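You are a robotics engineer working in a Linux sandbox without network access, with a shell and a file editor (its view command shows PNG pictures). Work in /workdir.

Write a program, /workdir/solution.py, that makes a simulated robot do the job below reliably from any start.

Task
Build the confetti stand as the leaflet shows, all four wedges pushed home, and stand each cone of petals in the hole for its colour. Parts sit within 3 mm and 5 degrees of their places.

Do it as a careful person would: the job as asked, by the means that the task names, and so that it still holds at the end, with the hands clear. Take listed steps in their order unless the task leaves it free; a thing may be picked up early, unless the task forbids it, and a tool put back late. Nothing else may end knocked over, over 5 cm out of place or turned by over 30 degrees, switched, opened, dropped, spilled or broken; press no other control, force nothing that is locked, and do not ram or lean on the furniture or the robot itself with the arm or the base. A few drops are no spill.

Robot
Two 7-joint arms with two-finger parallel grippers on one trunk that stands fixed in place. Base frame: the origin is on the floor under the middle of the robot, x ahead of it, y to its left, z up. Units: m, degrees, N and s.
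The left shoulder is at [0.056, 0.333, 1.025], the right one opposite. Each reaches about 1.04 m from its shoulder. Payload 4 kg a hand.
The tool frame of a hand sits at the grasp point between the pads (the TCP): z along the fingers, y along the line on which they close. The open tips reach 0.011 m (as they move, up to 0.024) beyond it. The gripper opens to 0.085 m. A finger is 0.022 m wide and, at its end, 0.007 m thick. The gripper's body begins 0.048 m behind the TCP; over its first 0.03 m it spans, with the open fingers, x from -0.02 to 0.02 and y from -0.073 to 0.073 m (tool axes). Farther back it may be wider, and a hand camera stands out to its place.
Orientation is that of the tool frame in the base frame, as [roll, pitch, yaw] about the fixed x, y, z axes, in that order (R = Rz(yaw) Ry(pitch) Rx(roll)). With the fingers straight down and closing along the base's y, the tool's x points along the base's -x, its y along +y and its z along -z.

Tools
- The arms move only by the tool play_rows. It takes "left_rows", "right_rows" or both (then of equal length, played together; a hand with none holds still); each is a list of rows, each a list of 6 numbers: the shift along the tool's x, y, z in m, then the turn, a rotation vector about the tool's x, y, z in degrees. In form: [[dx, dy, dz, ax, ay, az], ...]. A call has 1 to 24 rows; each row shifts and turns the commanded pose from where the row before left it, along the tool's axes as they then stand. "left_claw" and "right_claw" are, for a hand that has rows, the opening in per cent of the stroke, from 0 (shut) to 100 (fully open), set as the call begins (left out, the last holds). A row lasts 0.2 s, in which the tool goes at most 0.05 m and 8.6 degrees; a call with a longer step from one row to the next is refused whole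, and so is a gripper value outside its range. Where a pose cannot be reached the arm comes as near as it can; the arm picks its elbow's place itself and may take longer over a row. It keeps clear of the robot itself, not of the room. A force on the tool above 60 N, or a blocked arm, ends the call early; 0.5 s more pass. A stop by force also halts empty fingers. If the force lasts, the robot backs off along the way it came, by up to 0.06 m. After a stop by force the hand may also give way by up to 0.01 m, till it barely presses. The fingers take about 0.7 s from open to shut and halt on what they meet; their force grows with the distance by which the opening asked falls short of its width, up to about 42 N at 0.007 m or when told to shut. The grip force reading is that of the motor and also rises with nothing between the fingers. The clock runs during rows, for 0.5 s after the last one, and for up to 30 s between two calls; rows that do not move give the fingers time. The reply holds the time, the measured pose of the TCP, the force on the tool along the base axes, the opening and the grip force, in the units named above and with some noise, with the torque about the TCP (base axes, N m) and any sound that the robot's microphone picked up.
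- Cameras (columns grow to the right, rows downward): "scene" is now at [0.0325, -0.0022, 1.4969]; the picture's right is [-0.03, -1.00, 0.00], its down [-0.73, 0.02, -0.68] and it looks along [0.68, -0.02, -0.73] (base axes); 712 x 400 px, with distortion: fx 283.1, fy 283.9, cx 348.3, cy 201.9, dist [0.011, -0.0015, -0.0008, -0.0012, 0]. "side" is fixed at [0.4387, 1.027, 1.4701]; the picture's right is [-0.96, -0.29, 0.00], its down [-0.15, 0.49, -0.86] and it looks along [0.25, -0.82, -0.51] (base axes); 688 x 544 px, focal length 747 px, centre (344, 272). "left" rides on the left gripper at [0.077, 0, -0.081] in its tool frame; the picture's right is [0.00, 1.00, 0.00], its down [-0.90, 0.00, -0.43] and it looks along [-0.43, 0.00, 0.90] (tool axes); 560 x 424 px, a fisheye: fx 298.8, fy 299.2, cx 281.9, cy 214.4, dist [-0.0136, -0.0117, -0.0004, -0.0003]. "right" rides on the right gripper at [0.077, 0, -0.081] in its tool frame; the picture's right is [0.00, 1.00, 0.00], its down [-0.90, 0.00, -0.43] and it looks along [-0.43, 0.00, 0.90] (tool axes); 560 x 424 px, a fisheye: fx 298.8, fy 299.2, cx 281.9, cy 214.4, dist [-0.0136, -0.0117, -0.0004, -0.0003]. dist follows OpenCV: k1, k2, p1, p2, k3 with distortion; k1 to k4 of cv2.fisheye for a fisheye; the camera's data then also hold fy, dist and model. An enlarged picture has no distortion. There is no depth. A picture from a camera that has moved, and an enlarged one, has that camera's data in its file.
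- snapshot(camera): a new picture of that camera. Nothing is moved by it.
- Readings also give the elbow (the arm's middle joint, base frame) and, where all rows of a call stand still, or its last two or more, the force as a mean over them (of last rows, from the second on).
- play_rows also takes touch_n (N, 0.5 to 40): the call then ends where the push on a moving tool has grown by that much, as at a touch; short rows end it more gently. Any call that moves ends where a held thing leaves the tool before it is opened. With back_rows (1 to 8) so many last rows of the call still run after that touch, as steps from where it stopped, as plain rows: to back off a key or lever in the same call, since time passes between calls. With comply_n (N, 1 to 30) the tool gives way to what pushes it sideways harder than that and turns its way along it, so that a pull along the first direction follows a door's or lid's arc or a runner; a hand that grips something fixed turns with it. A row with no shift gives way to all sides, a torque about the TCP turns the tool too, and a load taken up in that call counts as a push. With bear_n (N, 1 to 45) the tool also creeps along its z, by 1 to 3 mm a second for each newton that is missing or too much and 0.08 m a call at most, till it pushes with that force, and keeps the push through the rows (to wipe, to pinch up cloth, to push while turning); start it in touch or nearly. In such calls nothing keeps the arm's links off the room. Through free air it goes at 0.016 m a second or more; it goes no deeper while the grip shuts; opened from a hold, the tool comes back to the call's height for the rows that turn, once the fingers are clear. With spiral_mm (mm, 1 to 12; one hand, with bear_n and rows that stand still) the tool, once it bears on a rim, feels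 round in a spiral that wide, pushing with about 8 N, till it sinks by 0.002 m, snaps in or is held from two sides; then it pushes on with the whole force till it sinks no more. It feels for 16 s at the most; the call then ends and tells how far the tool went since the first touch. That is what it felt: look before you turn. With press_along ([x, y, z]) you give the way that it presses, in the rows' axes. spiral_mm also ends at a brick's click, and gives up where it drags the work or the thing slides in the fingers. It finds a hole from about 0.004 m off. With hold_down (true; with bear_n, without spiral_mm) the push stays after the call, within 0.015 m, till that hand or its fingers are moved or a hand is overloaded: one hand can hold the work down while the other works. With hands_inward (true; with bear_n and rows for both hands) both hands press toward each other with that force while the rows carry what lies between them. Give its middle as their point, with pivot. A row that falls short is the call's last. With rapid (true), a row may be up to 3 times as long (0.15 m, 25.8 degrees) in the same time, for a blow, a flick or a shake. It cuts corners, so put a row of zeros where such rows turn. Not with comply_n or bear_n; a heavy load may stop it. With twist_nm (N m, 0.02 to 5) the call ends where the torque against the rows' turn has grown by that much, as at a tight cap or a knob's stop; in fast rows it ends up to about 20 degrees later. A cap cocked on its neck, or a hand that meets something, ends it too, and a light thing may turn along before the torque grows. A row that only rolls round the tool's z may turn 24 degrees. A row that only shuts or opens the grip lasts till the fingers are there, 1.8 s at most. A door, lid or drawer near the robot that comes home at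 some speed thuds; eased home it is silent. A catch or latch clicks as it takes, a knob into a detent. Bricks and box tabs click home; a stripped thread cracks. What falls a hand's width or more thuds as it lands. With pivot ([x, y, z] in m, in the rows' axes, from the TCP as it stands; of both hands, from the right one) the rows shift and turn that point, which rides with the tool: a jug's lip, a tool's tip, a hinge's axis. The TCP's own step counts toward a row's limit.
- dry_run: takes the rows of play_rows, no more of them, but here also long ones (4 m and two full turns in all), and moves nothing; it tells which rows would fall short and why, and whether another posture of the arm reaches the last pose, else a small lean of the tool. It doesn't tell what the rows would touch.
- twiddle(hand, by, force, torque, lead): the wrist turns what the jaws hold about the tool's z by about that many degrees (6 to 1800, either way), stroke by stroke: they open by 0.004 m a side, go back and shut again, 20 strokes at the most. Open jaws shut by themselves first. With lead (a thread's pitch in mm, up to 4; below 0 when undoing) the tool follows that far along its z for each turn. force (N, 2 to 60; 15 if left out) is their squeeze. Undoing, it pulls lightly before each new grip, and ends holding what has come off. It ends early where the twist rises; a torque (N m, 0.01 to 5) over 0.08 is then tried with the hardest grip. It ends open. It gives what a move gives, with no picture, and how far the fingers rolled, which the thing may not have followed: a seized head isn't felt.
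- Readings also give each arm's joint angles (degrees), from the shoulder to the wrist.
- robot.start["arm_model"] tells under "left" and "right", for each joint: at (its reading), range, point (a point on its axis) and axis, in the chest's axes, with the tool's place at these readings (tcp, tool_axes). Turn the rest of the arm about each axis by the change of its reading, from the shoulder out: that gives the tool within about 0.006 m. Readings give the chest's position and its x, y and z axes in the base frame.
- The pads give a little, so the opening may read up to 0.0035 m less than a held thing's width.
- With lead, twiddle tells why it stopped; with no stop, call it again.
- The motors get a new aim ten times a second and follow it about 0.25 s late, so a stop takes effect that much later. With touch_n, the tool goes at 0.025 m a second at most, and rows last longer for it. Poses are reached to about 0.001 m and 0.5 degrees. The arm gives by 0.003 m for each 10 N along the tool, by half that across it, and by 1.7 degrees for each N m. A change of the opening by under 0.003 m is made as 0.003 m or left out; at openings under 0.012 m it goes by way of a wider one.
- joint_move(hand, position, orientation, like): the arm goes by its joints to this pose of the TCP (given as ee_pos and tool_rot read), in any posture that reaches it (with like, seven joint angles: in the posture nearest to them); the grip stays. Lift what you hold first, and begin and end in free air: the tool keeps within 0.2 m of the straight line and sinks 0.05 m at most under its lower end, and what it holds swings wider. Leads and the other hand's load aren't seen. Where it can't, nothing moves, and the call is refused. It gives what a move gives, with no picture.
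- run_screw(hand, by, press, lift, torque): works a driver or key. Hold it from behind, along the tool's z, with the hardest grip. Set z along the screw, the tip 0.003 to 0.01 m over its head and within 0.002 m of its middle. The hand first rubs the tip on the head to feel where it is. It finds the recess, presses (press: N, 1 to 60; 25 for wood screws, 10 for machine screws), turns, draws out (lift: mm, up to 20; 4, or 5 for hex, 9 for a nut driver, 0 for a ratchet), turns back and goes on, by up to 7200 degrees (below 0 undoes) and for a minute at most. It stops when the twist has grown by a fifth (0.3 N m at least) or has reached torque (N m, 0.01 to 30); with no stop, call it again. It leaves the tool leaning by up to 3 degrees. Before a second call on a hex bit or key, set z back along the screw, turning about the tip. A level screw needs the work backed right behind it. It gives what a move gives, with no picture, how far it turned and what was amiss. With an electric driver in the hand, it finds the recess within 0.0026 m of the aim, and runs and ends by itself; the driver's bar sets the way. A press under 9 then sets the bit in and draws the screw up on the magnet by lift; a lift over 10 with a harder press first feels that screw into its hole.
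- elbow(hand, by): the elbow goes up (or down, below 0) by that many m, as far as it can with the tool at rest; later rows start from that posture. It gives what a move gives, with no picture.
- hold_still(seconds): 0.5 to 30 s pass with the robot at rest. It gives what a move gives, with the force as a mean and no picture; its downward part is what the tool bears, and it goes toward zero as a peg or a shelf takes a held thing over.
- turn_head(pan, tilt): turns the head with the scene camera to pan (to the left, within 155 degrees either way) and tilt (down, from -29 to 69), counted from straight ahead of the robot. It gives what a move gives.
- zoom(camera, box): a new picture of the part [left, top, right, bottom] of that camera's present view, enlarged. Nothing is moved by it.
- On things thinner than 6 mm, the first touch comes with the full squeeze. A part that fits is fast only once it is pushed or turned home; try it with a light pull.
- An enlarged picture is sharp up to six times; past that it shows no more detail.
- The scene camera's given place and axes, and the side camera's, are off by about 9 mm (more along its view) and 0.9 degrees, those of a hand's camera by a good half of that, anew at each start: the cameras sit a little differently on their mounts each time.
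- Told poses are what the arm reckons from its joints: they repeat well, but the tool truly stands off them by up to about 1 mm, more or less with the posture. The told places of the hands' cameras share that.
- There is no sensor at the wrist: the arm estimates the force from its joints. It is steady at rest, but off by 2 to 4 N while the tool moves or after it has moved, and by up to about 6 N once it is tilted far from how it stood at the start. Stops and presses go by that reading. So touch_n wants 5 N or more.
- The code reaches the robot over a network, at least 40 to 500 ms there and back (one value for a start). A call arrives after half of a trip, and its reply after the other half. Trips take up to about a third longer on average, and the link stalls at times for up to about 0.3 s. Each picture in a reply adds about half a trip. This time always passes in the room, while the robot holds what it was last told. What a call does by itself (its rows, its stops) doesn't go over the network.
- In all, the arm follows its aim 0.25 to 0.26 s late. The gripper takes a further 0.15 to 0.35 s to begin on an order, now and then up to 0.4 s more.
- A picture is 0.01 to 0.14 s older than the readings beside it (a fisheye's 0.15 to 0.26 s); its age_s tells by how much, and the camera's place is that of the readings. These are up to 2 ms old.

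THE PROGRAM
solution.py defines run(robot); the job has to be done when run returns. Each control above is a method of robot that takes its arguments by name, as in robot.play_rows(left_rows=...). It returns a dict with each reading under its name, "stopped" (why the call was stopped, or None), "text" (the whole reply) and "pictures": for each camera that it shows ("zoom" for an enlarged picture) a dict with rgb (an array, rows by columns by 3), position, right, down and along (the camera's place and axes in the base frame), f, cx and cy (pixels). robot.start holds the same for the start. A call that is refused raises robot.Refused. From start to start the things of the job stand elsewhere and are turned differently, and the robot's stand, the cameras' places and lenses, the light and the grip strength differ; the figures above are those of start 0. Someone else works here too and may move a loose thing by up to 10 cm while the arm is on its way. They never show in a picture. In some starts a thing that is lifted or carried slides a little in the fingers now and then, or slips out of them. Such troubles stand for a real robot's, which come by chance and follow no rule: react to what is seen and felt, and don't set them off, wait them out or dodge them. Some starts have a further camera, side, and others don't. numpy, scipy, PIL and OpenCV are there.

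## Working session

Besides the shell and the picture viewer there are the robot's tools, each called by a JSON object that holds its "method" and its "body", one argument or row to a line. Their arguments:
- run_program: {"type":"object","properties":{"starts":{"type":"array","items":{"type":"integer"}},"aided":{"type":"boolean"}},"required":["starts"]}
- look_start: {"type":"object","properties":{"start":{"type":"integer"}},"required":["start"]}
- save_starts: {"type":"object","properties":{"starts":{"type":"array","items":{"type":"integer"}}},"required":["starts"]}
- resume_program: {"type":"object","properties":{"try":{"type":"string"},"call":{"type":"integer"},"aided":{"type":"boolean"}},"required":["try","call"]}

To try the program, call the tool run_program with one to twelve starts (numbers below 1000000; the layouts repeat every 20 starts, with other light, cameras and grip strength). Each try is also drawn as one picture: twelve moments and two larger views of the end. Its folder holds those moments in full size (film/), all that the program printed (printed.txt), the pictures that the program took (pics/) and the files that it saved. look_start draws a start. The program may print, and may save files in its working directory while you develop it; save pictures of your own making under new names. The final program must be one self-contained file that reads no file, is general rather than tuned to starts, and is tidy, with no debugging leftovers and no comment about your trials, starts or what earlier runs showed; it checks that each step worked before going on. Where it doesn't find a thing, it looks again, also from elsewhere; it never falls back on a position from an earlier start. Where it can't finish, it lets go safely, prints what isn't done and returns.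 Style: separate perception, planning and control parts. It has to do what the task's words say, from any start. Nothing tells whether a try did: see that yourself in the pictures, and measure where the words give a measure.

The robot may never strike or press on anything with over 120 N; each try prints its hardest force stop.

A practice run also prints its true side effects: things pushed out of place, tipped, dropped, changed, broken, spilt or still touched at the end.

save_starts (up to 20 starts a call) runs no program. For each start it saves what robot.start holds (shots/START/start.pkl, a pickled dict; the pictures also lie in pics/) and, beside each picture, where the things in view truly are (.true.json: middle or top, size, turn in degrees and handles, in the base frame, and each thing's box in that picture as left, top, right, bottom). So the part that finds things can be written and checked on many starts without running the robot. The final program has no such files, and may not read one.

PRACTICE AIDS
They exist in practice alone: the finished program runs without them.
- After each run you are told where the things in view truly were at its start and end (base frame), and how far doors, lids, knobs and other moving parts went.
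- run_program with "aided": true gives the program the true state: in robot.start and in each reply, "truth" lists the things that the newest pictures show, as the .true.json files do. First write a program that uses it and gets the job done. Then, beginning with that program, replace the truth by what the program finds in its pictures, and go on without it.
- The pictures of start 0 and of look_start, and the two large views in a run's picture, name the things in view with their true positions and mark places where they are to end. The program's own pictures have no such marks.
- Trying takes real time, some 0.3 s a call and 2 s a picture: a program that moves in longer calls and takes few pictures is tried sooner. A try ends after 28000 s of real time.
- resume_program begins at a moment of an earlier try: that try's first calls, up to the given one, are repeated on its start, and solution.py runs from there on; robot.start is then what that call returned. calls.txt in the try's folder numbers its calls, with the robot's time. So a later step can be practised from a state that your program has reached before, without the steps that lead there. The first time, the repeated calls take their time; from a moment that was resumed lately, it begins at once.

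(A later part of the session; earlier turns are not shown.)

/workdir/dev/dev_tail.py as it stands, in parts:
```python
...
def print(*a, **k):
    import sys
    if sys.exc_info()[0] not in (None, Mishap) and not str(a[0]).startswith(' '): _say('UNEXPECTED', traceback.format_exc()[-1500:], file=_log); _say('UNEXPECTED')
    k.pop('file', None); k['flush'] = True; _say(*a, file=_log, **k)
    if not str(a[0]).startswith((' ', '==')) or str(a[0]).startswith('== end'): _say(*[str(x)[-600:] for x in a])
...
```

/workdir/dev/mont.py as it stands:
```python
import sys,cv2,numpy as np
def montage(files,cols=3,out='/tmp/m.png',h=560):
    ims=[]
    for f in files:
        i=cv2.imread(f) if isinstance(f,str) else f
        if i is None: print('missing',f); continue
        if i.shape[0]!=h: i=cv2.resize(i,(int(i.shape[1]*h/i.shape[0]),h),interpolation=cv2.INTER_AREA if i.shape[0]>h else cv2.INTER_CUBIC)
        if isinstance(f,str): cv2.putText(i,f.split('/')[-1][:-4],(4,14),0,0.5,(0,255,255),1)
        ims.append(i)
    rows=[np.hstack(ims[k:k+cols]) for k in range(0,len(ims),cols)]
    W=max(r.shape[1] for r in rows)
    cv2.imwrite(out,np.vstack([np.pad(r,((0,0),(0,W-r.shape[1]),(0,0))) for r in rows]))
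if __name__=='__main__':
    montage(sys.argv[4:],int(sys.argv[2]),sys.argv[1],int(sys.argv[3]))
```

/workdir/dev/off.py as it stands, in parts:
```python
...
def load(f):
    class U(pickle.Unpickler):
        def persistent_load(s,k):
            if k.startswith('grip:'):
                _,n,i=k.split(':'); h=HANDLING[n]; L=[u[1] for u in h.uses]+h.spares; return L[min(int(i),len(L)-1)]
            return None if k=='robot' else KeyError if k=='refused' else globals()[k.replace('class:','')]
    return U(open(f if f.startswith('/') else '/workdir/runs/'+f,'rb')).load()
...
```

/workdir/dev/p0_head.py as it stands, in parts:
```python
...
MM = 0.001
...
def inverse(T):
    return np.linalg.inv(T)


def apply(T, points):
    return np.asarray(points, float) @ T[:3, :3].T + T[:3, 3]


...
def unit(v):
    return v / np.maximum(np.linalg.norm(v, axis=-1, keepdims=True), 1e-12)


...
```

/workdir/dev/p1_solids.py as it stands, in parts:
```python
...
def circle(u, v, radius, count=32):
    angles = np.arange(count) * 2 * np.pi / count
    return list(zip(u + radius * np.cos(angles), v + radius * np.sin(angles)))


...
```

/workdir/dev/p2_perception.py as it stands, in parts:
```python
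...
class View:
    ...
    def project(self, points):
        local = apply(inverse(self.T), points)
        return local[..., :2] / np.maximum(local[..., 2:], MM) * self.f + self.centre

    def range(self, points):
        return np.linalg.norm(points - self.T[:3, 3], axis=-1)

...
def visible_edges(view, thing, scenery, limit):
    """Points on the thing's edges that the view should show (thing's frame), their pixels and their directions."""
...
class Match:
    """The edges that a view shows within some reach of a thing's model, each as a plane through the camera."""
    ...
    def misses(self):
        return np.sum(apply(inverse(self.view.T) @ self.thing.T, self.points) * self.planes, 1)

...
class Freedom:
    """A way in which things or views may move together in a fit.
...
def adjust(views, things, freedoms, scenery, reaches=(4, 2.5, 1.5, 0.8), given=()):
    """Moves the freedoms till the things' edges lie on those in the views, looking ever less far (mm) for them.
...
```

{"method": "run_program", "body": {
  "starts": [53,59,50,38,45,42],
  "aided": true
}}

```text
start 53: the program ran to its end; ended at 1682 s after 1089 calls; force stops 0; side effects: none; picture: runs/034_start53/film.png
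truly, at the start (base frame, m): stand base middle [0.796, -0.002, 0.751], turned -86.0 degrees; stand side middle [0.729, -0.223, 0.845], turned -92.0 degrees; stand side middle [0.726, -0.283, 0.845], turned -92.0 degrees; front rail middle [0.717, -0.388, 0.761], turned 10.0 degrees; sign board middle [0.726, -0.437, 0.772], turned 10.0 degrees; cone shelf middle [0.536, 0.016, 0.758], turned -93.0 degrees; locking wedge middle [0.527, -0.237, 0.747], turned 66.0 degrees; locking wedge middle [0.511, -0.335, 0.747], turned -82.0 degrees; cone shelf middle [0.622, 0.011, 0.758], turned -93.0 degrees; locking wedge middle [0.573, -0.243, 0.747], turned 104.0 degrees; locking wedge middle [0.6, -0.311, 0.747], turned -84.0 degrees; confetti cone middle [0.66, 0.424, 0.802], turned -75.0 degrees; confetti cone middle [0.748, 0.373, 0.802], turned -25.0 degrees; confetti cone middle [0.59, 0.406, 0.802], turned 25.0 degrees; confetti cone middle [0.696, 0.285, 0.802], turned 75.0 degrees; confetti cone middle [0.817, 0.391, 0.802], turned 125.0 degrees
truly, at the end (base frame, m): stand base middle [0.796, -0.002, 0.751], turned -86.0 degrees; stand side middle [0.784, 0.133, 0.847], turned -86.0 degrees; stand side middle [0.804, -0.136, 0.847], turned -86.0 degrees; front rail middle [0.717, -0.008, 0.787], turned 94.0 degrees; sign board middle [0.872, 0.003, 0.947], turned 94.0 degrees; cone shelf middle [0.825, 0.001, 0.892], turned -86.0 degrees; locking wedge middle [0.75, 0.134, 0.864], turned 94.0 degrees; locking wedge middle [0.77, -0.142, 0.864], turned -81.0 degrees; cone shelf middle [0.761, -0.004, 0.852], turned -86.0 degrees; locking wedge middle [0.815, 0.14, 0.904], turned 96.0 degrees; locking wedge middle [0.836, -0.138, 0.904], turned -83.0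 degrees; confetti cone middle [0.828, -0.047, 0.865], turned -72.0 degrees; confetti cone middle [0.764, -0.052, 0.824], turned -18.0 degrees; confetti cone middle [0.82, 0.097, 0.865], turned 27.0 degrees; confetti cone middle [0.757, 0.044, 0.825], turned 78.0 degrees; confetti cone middle [0.767, -0.1, 0.825], turned 132.0 degrees
cone 3 from the left on the upper shelf: the cone slipped out of the fingers
cone 3 from the left on the upper shelf: the cone slipped out of the fingers
The stand is built and filled.
== end t=1682 calls=1089 real=2048 left: 0

start 59: the program ran to its end; ended at 1510 s after 985 calls; force stops 0; side effects: none; picture: runs/034_start59/film.png
truly, at the start (base frame, m): stand base middle [0.791, -0.026, 0.751], turned -84.0 degrees; stand side middle [0.743, -0.242, 0.845], turned -90.0 degrees; stand side middle [0.743, -0.302, 0.845], turned -90.0 degrees; front rail middle [0.779, -0.423, 0.761], turned -18.0 degrees; sign board middle [0.764, -0.471, 0.772], turned -18.0 degrees; cone shelf middle [0.539, -0.031, 0.758], turned -89.0 degrees; locking wedge middle [0.547, -0.25, 0.747], turned 62.0 degrees; locking wedge middle [0.54, -0.318, 0.747], turned -101.0 degrees; cone shelf middle [0.625, -0.03, 0.758], turned -89.0 degrees; locking wedge middle [0.61, -0.235, 0.747], turned 100.0 degrees; locking wedge middle [0.59, -0.326, 0.747], turned -78.0 degrees; confetti cone middle [0.687, 0.419, 0.802], turned -100.0 degrees; confetti cone middle [0.745, 0.335, 0.802], turned -50.0 degrees; confetti cone middle [0.616, 0.431, 0.802], turned 0.0 degrees; confetti cone middle [0.662, 0.277, 0.802], turned 50.0 degrees; confetti cone middle [0.816, 0.323, 0.802], turned 100.0 degrees
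truly, at the end (base frame, m): stand base middle [0.791, -0.026, 0.751], turned -84.0 degrees; stand side middle [0.775, 0.109, 0.847], turned -84.0 degrees; stand side middle [0.804, -0.16, 0.847], turned -84.0 degrees; front rail middle [0.712, -0.034, 0.787], turned 96.0 degrees; sign board middle [0.866, -0.017, 0.947], turned 96.0 degrees; cone shelf middle [0.82, -0.022, 0.892], turned -84.0 degrees; locking wedge middle [0.741, 0.107, 0.864], turned 96.0 degrees; locking wedge middle [0.835, -0.158, 0.904], turned -84.0 degrees; cone shelf middle [0.756, -0.029, 0.852], turned -84.0 degrees; locking wedge middle [0.805, 0.114, 0.904], turned 97.0 degrees; locking wedge middle [0.77, -0.165, 0.864], turned -84.0 degrees; confetti cone middle [0.826, -0.07, 0.865], turned -97.0 degrees; confetti cone middle [0.761, -0.077, 0.824], turned -46.0 degrees; confetti cone middle [0.81, 0.074, 0.864], turned -1.0 degrees; confetti cone middle [0.751, 0.018, 0.825], turned 50.0 degrees; confetti cone middle [0.766, -0.125, 0.825], turned 104.0 degrees
The stand is built and filled.
== end t=1510 calls=985 real=1838 left: 0

start 50: the program ran to its end; ended at 1440 s after 982 calls; force stops 0; side effects: none; picture: runs/034_start50/film.png
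truly, at the start (base frame, m): stand base middle [0.788, -0.028, 0.751], turned -88.0 degrees; stand side middle [0.725, -0.254, 0.845], turned -86.0 degrees; stand side middle [0.729, -0.314, 0.845], turned -86.0 degrees; front rail middle [0.747, -0.402, 0.761], turned -10.0 degrees; sign board middle [0.738, -0.451, 0.772], turned -10.0 degrees; cone shelf middle [0.532, 0.024, 0.758], turned -86.0 degrees; locking wedge middle [0.521, -0.244, 0.747], turned 107.0 degrees; locking wedge middle [0.54, -0.329, 0.747], turned -83.0 degrees; cone shelf middle [0.618, 0.03, 0.758], turned -86.0 degrees; locking wedge middle [0.649, -0.188, 0.747], turned 74.0 degrees; locking wedge middle [0.565, -0.225, 0.747], turned -62.0 degrees; confetti cone middle [0.671, 0.423, 0.802], turned -71.0 degrees; confetti cone middle [0.763, 0.378, 0.802], turned -21.0 degrees; confetti cone middle [0.603, 0.4, 0.802], turned 29.0 degrees; confetti cone middle [0.718, 0.287, 0.802], turned 79.0 degrees; confetti cone middle [0.831, 0.402, 0.802], turned 129.0 degrees
truly, at the end (base frame, m): stand base middle [0.788, -0.028, 0.751], turned -88.0 degrees; stand side middle [0.78, 0.107, 0.847], turned -87.0 degrees; stand side middle [0.792, -0.162, 0.847], turned -88.0 degrees; front rail middle [0.709, -0.031, 0.787], turned 93.0 degrees; sign board middle [0.864, -0.024, 0.947], turned 93.0 degrees; cone shelf middle [0.818, -0.026, 0.892], turned -87.0 degrees; locking wedge middle [0.812, 0.111, 0.904], turned 93.0 degrees; locking wedge middle [0.824, -0.163, 0.904], turned -88.0 degrees; cone shelf middle [0.753, -0.029, 0.852], turned -87.0 degrees; locking wedge middle [0.747, 0.108, 0.864], turned 93.0 degrees; locking wedge middle [0.759, -0.165, 0.864], turned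 -88.0 degrees; confetti cone middle [0.82, -0.074, 0.865], turned -72.0 degrees; confetti cone middle [0.755, -0.076, 0.825], turned -21.0 degrees; confetti cone middle [0.813, 0.071, 0.865], turned 25.0 degrees; confetti cone middle [0.752, 0.019, 0.825], turned 73.0 degrees; confetti cone middle [0.756, -0.125, 0.825], turned 130.0 degrees
the lower left wedge: the wedge is not where it was
the sign: the sign is not where it was
The stand is built and filled.
== end t=1440 calls=982 real=1765 left: 0

start 38: the program ran to its end; ended at 1398 s after 976 calls; force stops 0; side effects: none; picture: runs/034_start38/film.png
truly, at the start (base frame, m): stand base middle [0.805, -0.015, 0.751], turned -92.0 degrees; stand side middle [0.783, -0.24, 0.845], turned -84.0 degrees; stand side middle [0.789, -0.299, 0.845], turned -84.0 degrees; front rail middle [0.727, -0.366, 0.761], turned 1.0 degrees; sign board middle [0.727, -0.416, 0.772], turned 1.0 degrees; cone shelf middle [0.539, -0.026, 0.758], turned -84.0 degrees; locking wedge middle [0.538, -0.244, 0.747], turned 126.0 degrees; locking wedge middle [0.528, -0.323, 0.747], turned -93.0 degrees; cone shelf middle [0.625, -0.018, 0.758], turned -84.0 degrees; locking wedge middle [0.653, -0.228, 0.747], turned 104.0 degrees; locking wedge middle [0.597, -0.301, 0.747], turned -87.0 degrees; confetti cone middle [0.644, 0.404, 0.802], turned -94.0 degrees; confetti cone middle [0.711, 0.328, 0.802], turned -44.0 degrees; confetti cone middle [0.572, 0.409, 0.802], turned 6.0 degrees; confetti cone middle [0.635, 0.261, 0.802], turned 56.0 degrees; confetti cone middle [0.783, 0.323, 0.802], turned 106.0 degrees
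truly, at the end (base frame, m): stand base middle [0.805, -0.015, 0.751], turned -92.0 degrees; stand side middle [0.807, 0.12, 0.847], turned -92.0 degrees; stand side middle [0.798, -0.15, 0.847], turned -92.0 degrees; front rail middle [0.725, -0.012, 0.787], turned 88.0 degrees; sign board middle [0.88, -0.017, 0.947], turned 88.0 degrees; cone shelf middle [0.834, -0.016, 0.892], turned -92.0 degrees; locking wedge middle [0.839, 0.121, 0.904], turned 88.0 degrees; locking wedge middle [0.765, -0.151, 0.864], turned -92.0 degrees; cone shelf middle [0.769, -0.014, 0.852], turned -92.0 degrees; locking wedge middle [0.774, 0.123, 0.864], turned 88.0 degrees; locking wedge middle [0.83, -0.153, 0.904], turned -92.0 degrees; confetti cone middle [0.833, -0.064, 0.865], turned -93.0 degrees; confetti cone middle [0.768, -0.062, 0.825], turned -39.0 degrees; confetti cone middle [0.838, 0.081, 0.865], turned 6.0 degrees; confetti cone middle [0.772, 0.034, 0.825], turned 54.0 degrees; confetti cone middle [0.767, -0.11, 0.825], turned 109.0 degrees
The stand is built and filled.
== end t=1398 calls=976 real=1788 left: 0

start 45: the program ran to its end; ended at 1547 s after 1017 calls; force stops 0; side effects: none; picture: runs/034_start45/film.png
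truly, at the start (base frame, m): stand base middle [0.806, -0.002, 0.751], turned -90.0 degrees; stand side middle [0.74, -0.24, 0.845], turned -93.0 degrees; stand side middle [0.737, -0.3, 0.845], turned -93.0 degrees; front rail middle [0.726, -0.416, 0.761], turned 7.0 degrees; sign board middle [0.732, -0.466, 0.772], turned 7.0 degrees; cone shelf middle [0.519, -0.022, 0.758], turned -90.0 degrees; locking wedge middle [0.556, -0.237, 0.747], turned 111.0 degrees; locking wedge middle [0.536, -0.336, 0.747], turned -110.0 degrees; cone shelf middle [0.605, -0.021, 0.758], turned -90.0 degrees; locking wedge middle [0.611, -0.247, 0.747], turned 85.0 degrees; locking wedge middle [0.588, -0.332, 0.747], turned -73.0 degrees; confetti cone middle [0.647, 0.406, 0.802], turned -89.0 degrees; confetti cone middle [0.721, 0.335, 0.802], turned -39.0 degrees; confetti cone middle [0.575, 0.404, 0.802], turned 11.0 degrees; confetti cone middle [0.651, 0.262, 0.802], turned 61.0 degrees; confetti cone middle [0.793, 0.337, 0.802], turned 111.0 degrees
truly, at the end (base frame, m): stand base middle [0.806, -0.002, 0.751], turned -90.0 degrees; stand side middle [0.804, 0.133, 0.847], turned -90.0 degrees; stand side middle [0.803, -0.137, 0.847], turned -90.0 degrees; front rail middle [0.726, -0.002, 0.787], turned 90.0 degrees; sign board middle [0.881, -0.002, 0.947], turned 90.0 degrees; cone shelf middle [0.835, -0.002, 0.892], turned -90.0 degrees; locking wedge middle [0.77, 0.135, 0.864], turned 90.0 degrees; locking wedge middle [0.769, -0.138, 0.864], turned -90.0 degrees; cone shelf middle [0.77, -0.001, 0.852], turned -90.0 degrees; locking wedge middle [0.835, 0.136, 0.904], turned 91.0 degrees; locking wedge middle [0.834, -0.139, 0.904], turned -91.0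 degrees; confetti cone middle [0.835, -0.049, 0.865], turned -91.0 degrees; confetti cone middle [0.769, -0.05, 0.824], turned -38.0 degrees; confetti cone middle [0.836, 0.094, 0.864], turned 7.0 degrees; confetti cone middle [0.771, 0.046, 0.825], turned 54.0 degrees; confetti cone middle [0.77, -0.098, 0.825], turned 112.0 degrees
the lower right wedge: the wedge is not where it was
The stand is built and filled.
== end t=1546 calls=1017 real=1874 left: 0

start 42: the program ran to its end; ended at 1393 s after 999 calls; force stops 0; side effects: none; picture: runs/034_start42/film.png
truly, at the start (base frame, m): stand base middle [0.781, -0.011, 0.751], turned -88.0 degrees; stand side middle [0.769, -0.25, 0.845], turned -85.0 degrees; stand side middle [0.775, -0.31, 0.845], turned -85.0 degrees; front rail middle [0.672, -0.404, 0.761], turned -8.0 degrees; sign board middle [0.665, -0.454, 0.772], turned -8.0 degrees; cone shelf middle [0.542, -0.048, 0.758], turned -89.0 degrees; locking wedge middle [0.512, -0.256, 0.747], turned 105.0 degrees; locking wedge middle [0.549, -0.334, 0.747], turned -109.0 degrees; cone shelf middle [0.628, -0.047, 0.758], turned -89.0 degrees; locking wedge middle [0.643, -0.303, 0.747], turned 86.0 degrees; locking wedge middle [0.589, -0.271, 0.747], turned -120.0 degrees; confetti cone middle [0.61, 0.387, 0.802], turned -67.0 degrees; confetti cone middle [0.704, 0.348, 0.802], turned -17.0 degrees; confetti cone middle [0.544, 0.359, 0.802], turned 33.0 degrees; confetti cone middle [0.665, 0.254, 0.802], turned 83.0 degrees; confetti cone middle [0.771, 0.376, 0.802], turned 133.0 degrees
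truly, at the end (base frame, m): stand base middle [0.781, -0.011, 0.751], turned -88.0 degrees; stand side middle [0.774, 0.124, 0.847], turned -88.0 degrees; stand side middle [0.783, -0.146, 0.847], turned -88.0 degrees; front rail middle [0.7, -0.013, 0.787], turned 92.0 degrees; sign board middle [0.856, -0.008, 0.947], turned 92.0 degrees; cone shelf middle [0.81, -0.01, 0.892], turned -88.0 degrees; locking wedge middle [0.805, 0.127, 0.904], turned 93.0 degrees; locking wedge middle [0.814, -0.146, 0.904], turned -88.0 degrees; cone shelf middle [0.745, -0.012, 0.852], turned -88.0 degrees; locking wedge middle [0.74, 0.125, 0.864], turned 91.0 degrees; locking wedge middle [0.749, -0.148, 0.864], turned -88.0 degrees; confetti cone middle [0.812, -0.058, 0.865], turned -73.0 degrees; confetti cone middle [0.746, -0.06, 0.825], turned -21.0 degrees; confetti cone middle [0.808, 0.086, 0.865], turned 24.0 degrees; confetti cone middle [0.743, 0.036, 0.825], turned 75.0 degrees; confetti cone middle [0.749, -0.108, 0.825], turned 129.0 degrees
The stand is built and filled.
== end t=1393 calls=999 real=1830 left: 0
```

```bash
cd /workdir/runs; for s in 53 59 50 38; do echo == $s; grep -E "^  LEAN|CLOSE MISS" 034_start$s/log.txt | sed 's/  */ /g' | cut -c1-110; done
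```

```text
== 53
 LEAN cone upper 96 1.4 [-0.6 -0.3 0. 0.4 -1.2 0. ] true (2, [-0.4, 1.3, -1.0])
 LEAN cone upper -96 0.8 [-0. 0.5 0.4 -0.7 0.2 0. ] true None
 LEAN cone upper -96 0.7 [-0.1 0.6 0.4 -0.6 0.5 0. ] true None
 LEAN cone upper 48 1.6 [ 0.4 0.4 0.1 -1.1 1.4 0. ] true None
 LEAN cone upper 48 1.1 [-0.1 0.1 -0. -0.5 1. -0. ] true None
 LEAN cone upper 0 0.4 [-0.2 -0.2 -0.6 -0. 0. -0. ] true None
 LEAN cone upper 0 5.0 [ 1.1 0.6 -0.3 -2.7 3.6 0. ] true None
 LEAN cone upper 0 1.5 [-0.8 -0.6 -0.6 0.8 -2. -0. ] true None
 LEAN cone upper -48 3.1 [ 0.5 0.2 0.1 -1.3 2.1 -0. ] true (2, [-0.1, -0.5, -1.5])
 LEAN cone upper -48 3.4 [ 0.7 -0.5 -0.1 0.5 2.6 0. ] true (2, [-0.1, 0.5, -1.5])
 LEAN chec upper 96 1.2 [-1.3 -0.1 0.3 0.2 -1.7 0. ] true (2, [1.7, 1.5, -1.2])
 LEAN chec upper -96 0.2 [-0.5 0.1 -0.3 -0. -0.5 0. ] true None
 LEAN chec upper 48 0.4 [-1.1 -0. 0.9 -0. -0.3 -0. ] true None
 LEAN chec upper 0 1.7 [-1.5 -0.5 -0.1 1.3 -2. 0. ] true None
 LEAN chec upper -48 2.6 [-0.7 0. 1.3 0.6 1.8 0. ] true (2, [-0.1, 0.7, -1.5])
 LEAN chec upper 96 1.1 [-1.3 0. 0. -0. -1.9 -0. ] true (2, [1.9, 1.4, -1.5])
 LEAN chec upper -48 2.5 [-0.9 0.1 1.3 0.3 1.7 -0.1] true (2, [0.0, 0.7, -1.5])
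 LEAN chec upper -96 0.2 [-0.6 -0.2 -0.2 -0. -0.5 0. ] true None
 LEAN chec upper 48 0.4 [-1.6 0.1 0.9 -0.1 -0.5 -0. ] true None
 LEAN chec upper 0 1.7 [-1.8 -0.5 0.1 1.3 -2.1 0. ] true None
 LEAN chec upper 96 1.1 [-1.3 0.1 -0. 0. -1.9 -0. ] true (2, [2.4, 1.5, -1.8])
 LEAN chec upper -48 2.5 [-0.8 -0.2 1.2 0.3 1.7 0. ] true (2, [0.2, 0.4, -1.7])
 LEAN cone lower 96 2.5 [ 0.4 0.6 -0. -2.1 1.2 -0. ] true None
 LEAN cone lower -96 0.9 [ 0.3 0.3 -0.2 -0. 1. 0. ] true (0, [0.4, 0.4, -1.5])
 LEAN cone lower -96 3.8 [ 1. 0.5 -0.5 -0.5 3.8 -0. ] true (2, [-1.0, 0.2, -2.2])
 LEAN cone lower -96 1.8 [ 0.3 0.5 -0.3 -0.3 1.9 -0. ] true (0, [-0.3, 0.3, -0.9])
 LEAN cone lower 48 2.0 [ 0.5 0.3 0.4 -1.1 1.6 0. ] true (1, [-0.1, 0.4, -0.9])
 LEAN cone lower 48 1.9 [ 0.4 0. 0.3 -0.2 1.8 0. ] true (0, [-0.2, 0.6, -0.9])
 LEAN cone lower 0 0.4 [-0.3 -0.5 0.8 0.2 0.2 -0. ] true None
 LEAN cone lower 0 3.0 [ 0.8 -0.3 -0.1 -0.2 2.9 0. ] true None
 LEAN cone lower -48 1.7 [ 0.2 0.6 -0.5 -1.5 0.9 0. ] true (1, [1.0, 0.1, -2.6])
 LEAN chec lower 96 1.9 [-0.2 0.4 0.3 -1.6 1.1 -0. ] true None
 LEAN chec lower -96 1.0 [-0.9 0.7 0.9 -0.6 1. -0. ] true (0, [-0.3, 0.1, -1.1])
 LEAN chec lower 48 1.1 [-1.1 -0.2 1.5 0.2 1.3 0. ] true (0, [-0.6, 0.7, -1.0])
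 LEAN chec lower 0 2.6 [-0.6 0.1 0.7 -0.2 3. -0.1] true None
 LEAN chec lower -48 1.6 [-1.3 0.7 0.8 -1.3 1.5 -0. ] true (1, [-0.4, -0.0, -2.1])
 LEAN chec lower 96 1.6 [-0.7 0.4 0.9 -1.7 1.4 -0. ] true None
 LEAN chec lower -48 1.5 [-1.5 0.8 1. -1.4 1.5 -0. ] true (1, [-0.5, -0.1, -2.2])
 LEAN chec lower -96 1.1 [-1.6 0.6 1.4 -0.6 1.7 -0. ] true (0, [-1.0, 0.0, -1.2])
 LEAN chec lower 48 1.2 [-1.2 0.3 1.6 -0.3 2.2 -0. ] true (0, [-1.3, 0.7, -1.2])
 LEAN chec lower 0 2.6 [-0.5 0.1 0.6 -0.3 3.9 -0.1] true None
 LEAN chec lower 96 2.1 [-0.4 0.5 0.4 -2.1 2.6 0. ] true None
 LEAN chec lower -48 1.6 [-1.2 0.8 0.7 -1.5 2.6 -0. ] true (1, [-1.1, -0.1, -2.4])
== 59
 LEAN cone upper 96 0.2 [-0.1 -0.5 0.1 0.3 0.2 -0. ] true (1, [-1.2, -0.9, -1.0])
 LEAN cone upper -96 0.7 [ 0. 0.4 0.1 -0.6 0.6 0. ] true None
 LEAN cone upper -96 1.7 [-0.8 0.6 0.4 -0.5 -1.8 0. ] true None
 LEAN cone upper 48 0.7 [-0.5 0.2 0.2 -0.6 -0.7 -0. ] true None
 LEAN cone upper 48 6.3 [ 2. -0.7 0.5 1.1 5.9 -0.1] true None
 LEAN cone upper 48 2.1 [ 0.2 -0.1 -0.7 -0.4 1.5 -0. ] true None
 LEAN cone upper 0 0.3 [-0.5 -0.3 -0.3 0.2 -0.3 0. ] true None
 LEAN cone upper 0 1.0 [-0.4 -0. -0.6 -0.7 -0.1 -0. ] true None
 LEAN cone upper -48 1.1 [-0.5 0.3 0.2 -0.9 -0.3 -0. ] true (1, [0.2, -0.9, -0.7])
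 LEAN chec upper 96 0.1 [-0.4 -0.2 -0. -0. -0.4 -0. ] true (0, [-0.4, -0.1, -1.8])
 LEAN chec upper -96 2.1 [-0.9 0.1 -0.1 -0.5 -2.3 -0. ] true None
 LEAN chec upper 48 1.1 [-0.5 -0. 0.4 -0.5 0.8 -0. ] true None
 LEAN chec upper 0 1.1 [-0.9 0.3 0.3 -1. -0.2 -0. ] true None
 LEAN chec upper -48 1.1 [-1. 0.7 1.4 -1. 0.5 0. ] true (1, [-0.6, -0.8, -0.1])
 LEAN chec upper 96 0.4 [-1.7 -0.1 1.5 0.4 0.6 0. ] true (0, [-1.9, -0.3, -0.8])
 LEAN chec upper -48 0.7 [-1.2 0.2 1.8 -0.5 0.5 0. ] true (1, [-0.8, -0.9, -0.1])
 LEAN chec upper -96 2.1 [-1.3 0. 0.5 -0. -1.5 -0. ] true None
 LEAN chec upper 48 1.2 [-1.5 0.1 1.7 -0.5 1.5 0. ] true None
 LEAN chec upper 0 1.1 [-1.5 0.4 1.2 -0.9 0.4 0. ] true None
 LEAN chec upper 96 0.1 [-1.6 -0.2 1.6 -0.1 0.7 0. ] true (0, [-2.2, -0.3, -0.6])
 LEAN chec upper -48 0.7 [-1.4 0.4 1.9 -0.5 0.9 0. ] true (1, [-1.2, -0.7, 0.2])
 LEAN cone lower 96 2.5 [ 0.8 -0.2 -0.2 -0. 2.4 -0.1] true None
 LEAN cone lower -96 0.4 [ 0.2 0.1 0.6 0.2 0.4 -0. ] true (0, [-0.2, -0.4, -1.1])
 LEAN cone lower -96 3.2 [ 0.8 0.6 0.8 -0.8 3.2 -0. ] true (2, [-1.0, -0.8, -0.9])
 LEAN cone lower 48 0.3 [-0.3 -0.1 0.4 -0.1 -0.4 0. ] true (1, [0.3, -0.2, -0.9])
 LEAN cone lower 48 0.5 [-0.3 -0.1 0.3 -0.3 0.4 -0. ] true (1, [1.1, -1.1, -0.8])
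 LEAN cone lower 0 0.9 [-0.1 -0.1 1. -0.6 0.7 -0. ] true None
 LEAN cone lower 0 0.6 [-0.3 -0.3 0.9 -0.2 0.5 0. ] true None
 LEAN cone lower -48 0.8 [-0.3 0.2 -0.2 -0.7 0.1 -0. ] true (1, [0.1, -1.1, -1.9])
 LEAN chec lower 96 1.5 [-0. -0.4 0.6 0.2 1.5 -0. ] true None
 LEAN chec lower -96 1.9 [ 0.1 0.6 0.2 -1. 1.5 0. ] true (1, [-0.2, -1.0, -1.0])
 LEAN chec lower 48 0.8 [-1.5 -0.2 1.7 -0.1 -0.6 0. ] true (1, [-0.6, -1.1, -0.5])
 LEAN chec lower 0 0.7 [-1.1 0.4 1.4 -0.7 0.2 0. ] true None
 LEAN chec lower -48 0.7 [-1.4 0.6 1.1 -0.7 0.3 0. ] true (1, [-0.9, -0.9, -1.4])
 LEAN chec lower 96 1.2 [-0.4 -0.5 1.3 0. 1.6 0. ] true None
 LEAN chec lower -48 0.8 [-1.5 0.4 1.3 -0.5 0.5 0. ] true (1, [-1.0, -1.0, -1.5])
 LEAN chec lower -96 1.8 [-0.3 0.4 0.6 -0.5 2. -0. ] true (1, [-0.5, -1.0, -1.2])
 LEAN chec lower 48 0.8 [-2.1 0. 2.5 -0.1 -0.1 0. ] true (1, [-1.3, -1.1, -0.2])
 LEAN chec lower 0 0.7 [-1.8 0.2 2.2 -0.5 0.6 0. ] true None
 LEAN chec lower 96 2.0 [-1.4 -0.1 2.2 0.1 2.8 -0.1] true None
 LEAN chec lower -48 0.9 [-1.5 0.5 1.4 -0.6 0.9 -0. ] true (1, [-1.2, -1.1, -1.5])
== 50
 LEAN cone upper 96 1.4 [ 0. -0.8 0.2 1.2 0.9 0.1] true (1, [-0.3, -0.3, -0.0])
 LEAN cone upper -96 0.5 [-0.2 0.1 0. 0.5 -0.4 0. ] true None
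 LEAN cone upper -96 0.4 [-0.5 0.5 0.2 -0.2 -0.8 0. ] true None
 LEAN cone upper 48 0.3 [-0.3 -0. 0.1 -0.3 -0.5 -0. ] true None
 LEAN cone upper 48 0.0 [-0.7 -0.2 -0.2 0.1 -0.6 0.1] true None
 LEAN cone upper 0 0.9 [-0.2 -0.3 -0.4 -0.3 0.2 -0. ] true None
 LEAN cone upper 0 1.1 [-0.4 -0.2 -0.7 -0.5 0.1 -0. ] true None
 LEAN cone upper -48 1.0 [-0.2 -0.3 0.3 0. 0.2 0. ] true (0, [1.1, -0.8, -1.2])
 LEAN chec upper 96 1.3 [-0.2 -0.3 -0.3 1.1 0.1 0. ] true (1, [0.1, 0.8, -1.1])
 LEAN chec upper -96 0.6 [-1. -0.4 -0.3 -0.2 -1.4 -0. ] true None
 LEAN chec upper 48 1.2 [-0.9 0.3 -0. 0. -2.1 0. ] true None
 LEAN chec upper 0 0.8 [-0.6 0.1 -0.5 -0.9 -0.9 -0. ] true None
 LEAN chec upper -48 0.9 [-0.7 -0.1 0.6 -0.2 0. 0. ] true (0, [1.5, -0.8, -1.5])
 LEAN chec upper 96 1.3 [-0.2 -0.3 -0.2 1. 0. 0. ] true (1, [0.7, 0.9, -1.5])
 LEAN chec upper -48 0.9 [-0.9 -0. 0.7 -0.1 0. 0. ] true (0, [1.4, -0.8, -1.4])
 LEAN chec upper -96 0.8 [-1.1 -0.2 -0.1 0.1 -1.6 0. ] true None
 LEAN chec upper 48 1.1 [-1.7 -0.5 0.7 -0.3 -1.9 -0. ] true None
 LEAN chec upper 0 0.6 [-1.4 -0.3 0.2 -0.7 -0.8 0. ] true None
 LEAN chec upper 96 1.3 [-0.9 -0.8 0.2 1. -0.1 0. ] true (1, [0.5, 0.2, -1.4])
 LEAN chec upper -48 0.8 [-1.3 -0.1 1.1 0.1 -0.1 -0. ] true (0, [1.3, -0.8, -1.3])
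 LEAN cone lower 96 0.6 [ 0.1 -0.1 -0.3 -0.1 0.4 -0. ] true None
 LEAN cone lower -96 0.2 [-0. 0.3 -0.1 -0. -0.2 0. ] true (1, [1.3, -0.8, -2.4])
 LEAN cone lower -96 1.9 [ 0.9 0.6 0.3 -0.8 1.7 -0. ] true (2, [-0.4, -0.9, -1.0])
 LEAN cone lower 48 1.0 [ 0.1 -0.4 0.4 0.8 0.4 0. ] true (1, [1.0, 0.3, -0.9])
 LEAN cone lower 48 0.2 [-0.3 -0.2 0.3 0.2 -0. 0. ] true (2, [0.7, -0.5, -0.8])
 LEAN cone lower 0 0.8 [-0.5 -0.6 0.8 0.7 -0. -0. ] true None
 LEAN cone lower 0 1.1 [-0.5 0. 0.6 -1.1 -0. 0. ] true None
 LEAN cone lower -48 0.5 [-0.1 -0.3 -0.2 0.3 0.2 0. ] true (1, [1.2, -0.3, -1.7])
 LEAN chec lower 96 0.4 [-0.4 -0.1 0.3 -0.1 0.4 -0. ] true None
 LEAN chec lower -96 2.5 [ 0.3 0.4 0.3 -0.8 2.3 -0. ] true (2, [0.1, -1.3, -1.7])
 LEAN chec lower 48 0.8 [-1.1 0.1 1. 0.1 -0.7 0. ] true (1, [2.1, -0.4, -1.5])
 LEAN chec lower 0 1.3 [-1.1 0.6 1. -1.1 -0.1 0. ] true None
 LEAN chec lower -48 0.5 [-1.4 -0. 1.2 0.4 0.4 -0. ] true (1, [0.7, -0.2, -1.5])
 LEAN chec lower 96 0.9 [-1.2 -0.1 1.2 -0.1 -0.5 0. ] true None
 LEAN chec lower -48 0.5 [-1.3 -0.1 1.2 0.5 0.5 -0. ] true (1, [0.6, -0.2, -1.4])
 LEAN chec lower -96 2.5 [ 0.1 0.3 0.5 -0.6 2.6 -0. ] true (2, [0.0, -1.2, -1.8])
 LEAN chec lower 48 0.9 [-1.5 -0.1 1.5 0.4 -0.5 0. ] true (1, [1.6, -0.4, -1.1])
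 LEAN chec lower 0 1.3 [-1.2 0.6 1.2 -1.1 0. 0. ] true None
 LEAN chec lower 96 0.4 [-1.3 -0.2 1.4 0. 0.8 0. ] true None
 LEAN chec lower -48 0.5 [-1.3 0.1 1.2 0.4 0.6 -0. ] true (1, [0.4, -0.2, -1.4])
== 38
 LEAN cone upper 96 1.3 [-0.5 -0.6 0.2 1. -0.9 -0. ] true (2, [0.2, 0.3, -0.9])
 LEAN cone upper -96 0.7 [-0.2 0.5 0.1 -0.5 -0.2 -0. ] true None
 LEAN cone upper -96 0.5 [-0.3 0.8 0.3 -0.6 -0.1 0. ] true None
 LEAN cone upper 48 0.7 [-0.2 0.2 0.2 -0.4 -0. 0. ] true None
 LEAN cone upper 48 0.2 [-0.6 -0.1 -0.3 -0. -0.7 -0. ] true None
 LEAN cone upper 0 1.5 [ 0. -0.2 -0.5 -0.7 0.6 -0. ] true None
 LEAN cone upper 0 0.7 [-0.4 -0.4 -0.6 -0.1 -0.1 -0. ] true None
 LEAN cone upper -48 0.0 [-0.5 0.2 0.4 0. -0.8 0. ] true (1, [1.4, -0.6, -1.1])
 LEAN chec upper 96 1.2 [-1. -0. -0.2 0.8 -1.8 -0. ] true (2, [1.8, 0.6, -1.2])
 LEAN chec upper -96 0.4 [-0.3 0. -0.4 -0.5 -0.7 -0. ] true None
 LEAN chec upper 48 1.3 [-1.4 0.4 0.4 -0.1 -2.1 -0. ] true None
 LEAN chec upper 0 0.3 [-0.6 0.6 -0.5 -0.1 -0.9 -0. ] true None
 LEAN chec upper -48 0.2 [-0.8 -0.1 0.6 0.2 -1. -0. ] true (1, [1.9, -0.7, -1.6])
 LEAN chec upper 96 1.3 [-1.4 -0. 0.1 1.2 -1.5 0. ] true (2, [2.3, 0.7, -1.4])
 LEAN chec upper -48 0.2 [-0.8 0.1 0.6 0.1 -1. -0. ] true (1, [2.0, -0.7, -1.6])
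 LEAN chec upper -96 0.4 [-0.3 -0. -0.3 -0.5 -0.7 -0. ] true None
 LEAN chec upper 48 1.2 [-1.4 0.5 0.3 -0. -2.1 -0. ] true None
 LEAN chec upper 0 0.4 [-0.7 0.8 -0.5 -0.2 -1. 0. ] true None
 LEAN chec upper 96 1.2 [-1. 0.1 -0.2 0.8 -1.8 -0. ] true (2, [2.5, 0.9, -1.8])
 LEAN chec upper -48 0.2 [-0.8 -0.1 0.6 0. -1. -0. ] true (1, [2.4, -0.8, -1.9])
 LEAN cone lower 96 0.4 [-0.2 0.2 0.1 -0.1 -0.5 0. ] true None
 LEAN cone lower -96 0.5 [-0.1 0.4 0.4 -0.1 -0.5 0. ] true (1, [1.4, -0.4, -1.2])
 LEAN cone lower -96 0.2 [-0.5 0.3 0.1 0.2 -0.1 0. ] true (2, [1.9, -0.6, -0.7])
 LEAN cone lower 48 1.0 [ 0.2 -0.1 0.6 0.3 0.8 -0. ] true (1, [0.5, -0.6, -0.9])
 LEAN cone lower 48 0.9 [-0.3 0.1 0.4 -0.8 0.1 -0. ] true (2, [2.1, -0.7, -0.8])
 LEAN cone lower 0 1.5 [-0.2 -0.9 0.8 1.2 0.5 0. ] true None
 LEAN cone lower 0 1.7 [-0.2 -0.2 0.4 -1.1 1. -0. ] true None
 LEAN cone lower -48 0.7 [-0. 0.1 -0.2 -0.2 0.4 -0. ] true (0, [1.0, -1.1, -1.1])
 LEAN chec lower 96 0.7 [-0.7 0.2 0.4 -0.7 -0.3 -0. ] true None
 LEAN chec lower -96 1.2 [-0.9 0.2 0.6 0.2 -1.2 -0. ] true (2, [1.5, -1.0, -1.1])
 LEAN chec lower 48 1.1 [-0.7 0.5 0.6 -0.8 -0.5 -0. ] true (2, [1.9, -0.5, -1.0])
 LEAN chec lower 0 1.3 [-0.3 1.1 0.6 -1.2 0.5 0. ] true None
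 LEAN chec lower -48 0.4 [-0.9 0.5 0.8 -0.4 0.5 0. ] true (0, [0.5, -0.9, -0.8])
 LEAN chec lower 96 1.0 [-2.1 -0. 1.7 -0.6 -0.2 0. ] true None
 LEAN chec lower -48 0.4 [-0.8 0.4 0.8 -0.3 0.5 0. ] true (0, [0.4, -0.9, -0.7])
 LEAN chec lower -96 1.2 [-1. 0.1 0.7 0.3 -1.1 -0. ] true (2, [1.4, -1.0, -1.1])
 LEAN chec lower 48 1.1 [-0.9 0.5 0.8 -0.7 -0.5 -0. ] true (2, [1.7, -0.6, -0.9])
 LEAN chec lower 0 1.3 [-0.3 1. 0.6 -1.2 0.6 0. ] true None
 LEAN chec lower 96 0.6 [-0.7 0.5 0.4 -0.7 -0.1 0. ] true None
 LEAN chec lower -48 0.4 [-0.9 0.6 0.8 -0.5 0.5 0. ] true (0, [0.5, -1.0, -0.9])
```

```bash
cd /workdir/dev; cat > t35.py <<'E'
from off import *
rows=[]
for f in sys.argv[1:]:
    views,cone,seat,scenery=load(f)
    ims=[]
    for v in views:
        v.cache={}
        c=v.project(apply(cone.T,(0,0,-0.008))[None])[0]; r=int(0.036*v.f/v.range(cone.T[:3,3]))
        sc=420/(2*r)
        M=np.array([[sc,0,-(c[0]-r)*sc],[0,sc,-(c[1]-r)*sc]])
        im=cv2.warpAffine(v.rgb[:,:,::-1].copy(),M,(420,420),flags=cv2.INTER_CUBIC)
        im=np.clip(255*(im/max(60.,np.percentile(im,99)))**0.8,0,255).astype(np.uint8)
        shelf=min((t for t in scenery if t.name=='shelf'),key=lambda s:abs(s.T[2,3]+.023-seat[2,3]))
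        for t,col in ((cone,(0,255,0)),(shelf,(255,0,0))):
            for u in visible_edges(v,t,[cone,*scenery],4000)[1]:
                cv2.circle(im,tuple(np.round((M@(*u,1))*16).astype(int).tolist()),14,col,-1,cv2.LINE_AA,4)
        ims.append(im)
    rows.append(np.hstack(ims))
cv2.imwrite('/tmp/a.jpg',np.vstack(rows),[cv2.IMWRITE_JPEG_QUALITY,92])
E
grep -A1 FIND_LEAN ../runs/034_start59/log.txt | grep -v '^--' | paste - - | sed 's/  */ /g' | cut -c1-130 | sed -n '5p;24,26p;40,42p'; ls ../runs/034_start59/l0*.pkl | head -3; python3 t35.py 034_start59/l0005.pkl 034_start59/l0026.pkl 034_start59/l0040.pkl
```

```text
 FIND_LEAN 5 0.81 ['scene', 'left']	 LEAN cone upper 48 6.3 [ 2. -0.7 0.5 1.1 5.9 -0.1] true None
 FIND_LEAN 24 0.79 ['scene', 'left']	 LEAN cone lower -96 3.2 [ 0.8 0.6 0.8 -0.8 3.2 -0. ] true (2, [-1.0, -0.8, -0.9])
 FIND_LEAN 25 0.85 ['scene', 'left', 'right']	 LEAN cone lower 48 0.3 [-0.3 -0.1 0.4 -0.1 -0.4 0. ] true (1, [0.3, -0.2, -0.9])
 FIND_LEAN 26 0.86 ['scene', 'left']	 LEAN cone lower 48 0.5 [-0.3 -0.1 0.3 -0.3 0.4 -0. ] true (1, [1.1, -1.1, -0.8])
 FIND_LEAN 40 0.79 ['scene', 'left', 'right']	 LEAN chec lower 96 2.0 [-1.4 -0.1 2.2 0.1 2.8 -0.1] true None
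 FIND_LEAN 41 0.84 ['scene', 'left', 'right']	 LEAN chec lower -48 0.9 [-1.5 0.5 1.4 -0.6 0.9 -0. ] true (1, [-1.2, -1.1, -1.5])
../runs/034_start59/l0001.pkl
../runs/034_start59/l0002.pkl
../runs/034_start59/l0003.pklTraceback (most recent call last):
  File "/workdir/dev/t35.py", line 19, in <module>
    cv2.imwrite('/tmp/a.jpg',np.vstack(rows),[cv2.IMWRITE_JPEG_QUALITY,92])
                             ~~~~~~~~~^^^^^^
    return _nx.concatenate(arrs, 0, dtype=dtype, casting=casting)
           ~~~~~~~~~~~~~~~^^^^^^^^^^^^^^^^^^^^^^^^^^^^^^^^^^^^^^^
ValueError: all the input array dimensions except for the concatenation axis must match exactly, but along dimension 1, the array at index 0 has size 840 and the array at index 2 has size 1260
```

```bash
cd /workdir/dev; python3 t35.py 034_start59/l0025.pkl 034_start59/l0040.pkl 034_start59/l0004.pkl
```

```text
(no output)
```

View /tmp/a.jpg

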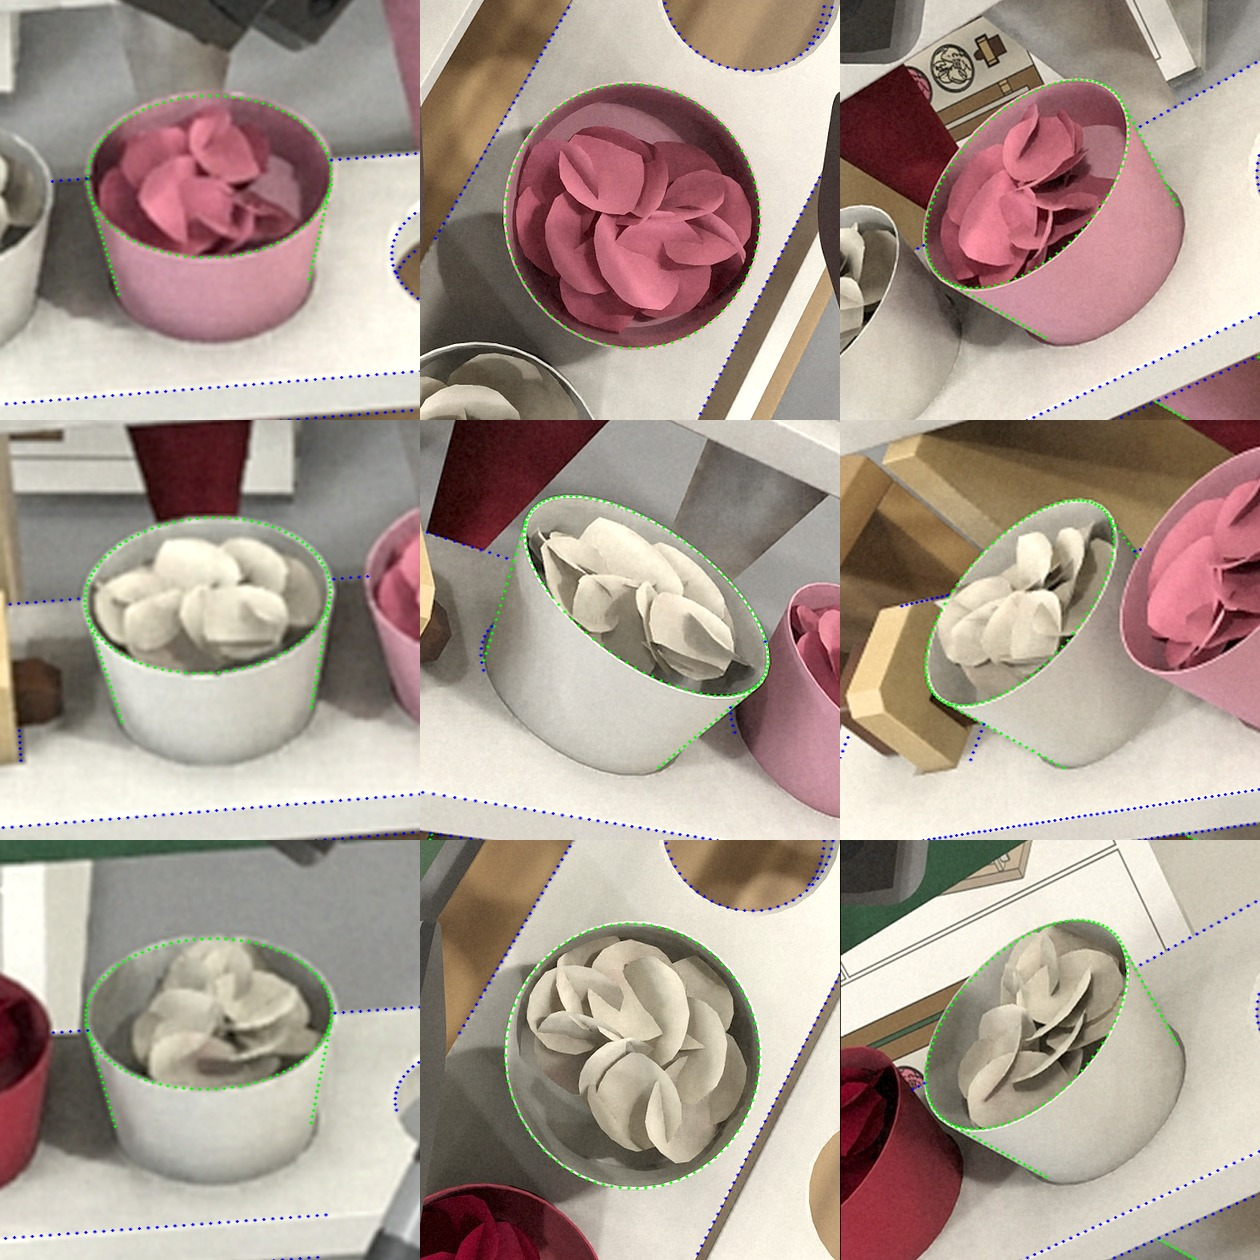

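```bash
cd /workdir/dev; cat > t36.py <<'E'
from off import *
data=[]
for run in ('59','53','50','38','45','42'):
    for f in sorted(glob.glob(f'/workdir/runs/034_start{run}/l0*.pkl'))[::3]:
        d=load(f)
        if len(d[0])==3:
            for v in d[0]: v.cache={}
            data.append(d)
print(len(data))
res={}
for views,cone,seat,scenery in data:
    adjust(views,[cone],[Freedom([cone],(2,2,2,2,2,0))],scenery,(1,0.6))
    for v in views:
        m=Match(v,cone,[cone,*scenery],0.8*MM)
        if not m.count: continue
        P=m.points; out=unit(P*(1,1,0))
        n=m.planes@(inverse(v.T)@cone.T)[:3,:3]   # normals in cone frame
        s=np.sum(n*out,1); miss=m.misses()
        dr=-miss/np.where(np.abs(s)>0.6,s,np.nan)*1000
        for name,sel in (('rim',P[:,2]>-0.0002),('top',(P[:,2]<-0.0002)&(P[:,2]>-0.025)),('mid',(P[:,2]<-0.03)&(P[:,2]>-0.065)),('low',P[:,2]<-0.065)):
            ok=sel&(m.strength>0.5)&np.isfinite(dr)
            if ok.sum()>3: res.setdefault((name,v.camera,cone.paint),[]).append(np.median(dr[ok]))
for k in sorted(res): print(k,len(res[k]),np.round(np.percentile(res[k],[25,50,75]),2))
E
python3 t36.py
```

```text
67
('low', 'left', 'pink') 16 [0.06 0.09 0.17]
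('low', 'left', 'red') 12 [0.04 0.08 0.18]
('low', 'left', 'white') 15 [0.01 0.04 0.09]
('low', 'right', 'pink') 23 [0.01 0.05 0.09]
('low', 'right', 'red') 18 [0.04 0.07 0.29]
('low', 'right', 'white') 26 [0.01 0.07 0.16]
('low', 'scene', 'pink') 23 [0.21 0.26 0.31]
('low', 'scene', 'red') 9 [0.2  0.29 0.45]
('low', 'scene', 'white') 23 [0.15 0.25 0.32]
('mid', 'left', 'pink') 16 [0.06 0.11 0.18]
('mid', 'left', 'red') 10 [0.05 0.13 0.16]
('mid', 'left', 'white') 15 [0.02 0.04 0.07]
('mid', 'right', 'pink') 18 [0.04 0.07 0.14]
('mid', 'right', 'red') 15 [0.05 0.09 0.14]
('mid', 'right', 'white') 19 [0.04 0.09 0.15]
('mid', 'scene', 'pink') 23 [0.21 0.25 0.31]
('mid', 'scene', 'red') 11 [0.18 0.3  0.44]
('mid', 'scene', 'white') 26 [0.2  0.36 0.46]
('rim', 'left', 'pink') 23 [-0.02  0.04  0.08]
('rim', 'left', 'red') 18 [-0.02  0.02  0.07]
('rim', 'left', 'white') 25 [0.   0.06 0.11]
('rim', 'right', 'pink') 23 [0.02 0.05 0.1 ]
('rim', 'right', 'red') 18 [-0.09 -0.06 -0.01]
('rim', 'right', 'white') 26 [0.01 0.04 0.12]
('rim', 'scene', 'pink') 23 [-0.15 -0.08 -0.01]
('rim', 'scene', 'red') 18 [-0.05 -0.02  0.02]
('rim', 'scene', 'white') 26 [-0.14 -0.04  0.12]
('top', 'left', 'pink') 17 [0.14 0.19 0.22]
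('top', 'left', 'red') 12 [0.14 0.2  0.25]
('top', 'left', 'white') 14 [0.08 0.12 0.19]
('top', 'right', 'pink') 23 [0.05 0.16 0.23]
('top', 'right', 'red') 18 [0.17 0.21 0.23]
('top', 'right', 'white') 26 [0.04 0.13 0.22]
('top', 'scene', 'pink') 23 [-0.02  0.08  0.16]
('top', 'scene', 'red') 17 [0.2  0.23 0.26]
('top', 'scene', 'white') 26 [0.02 0.09 0.16]
```

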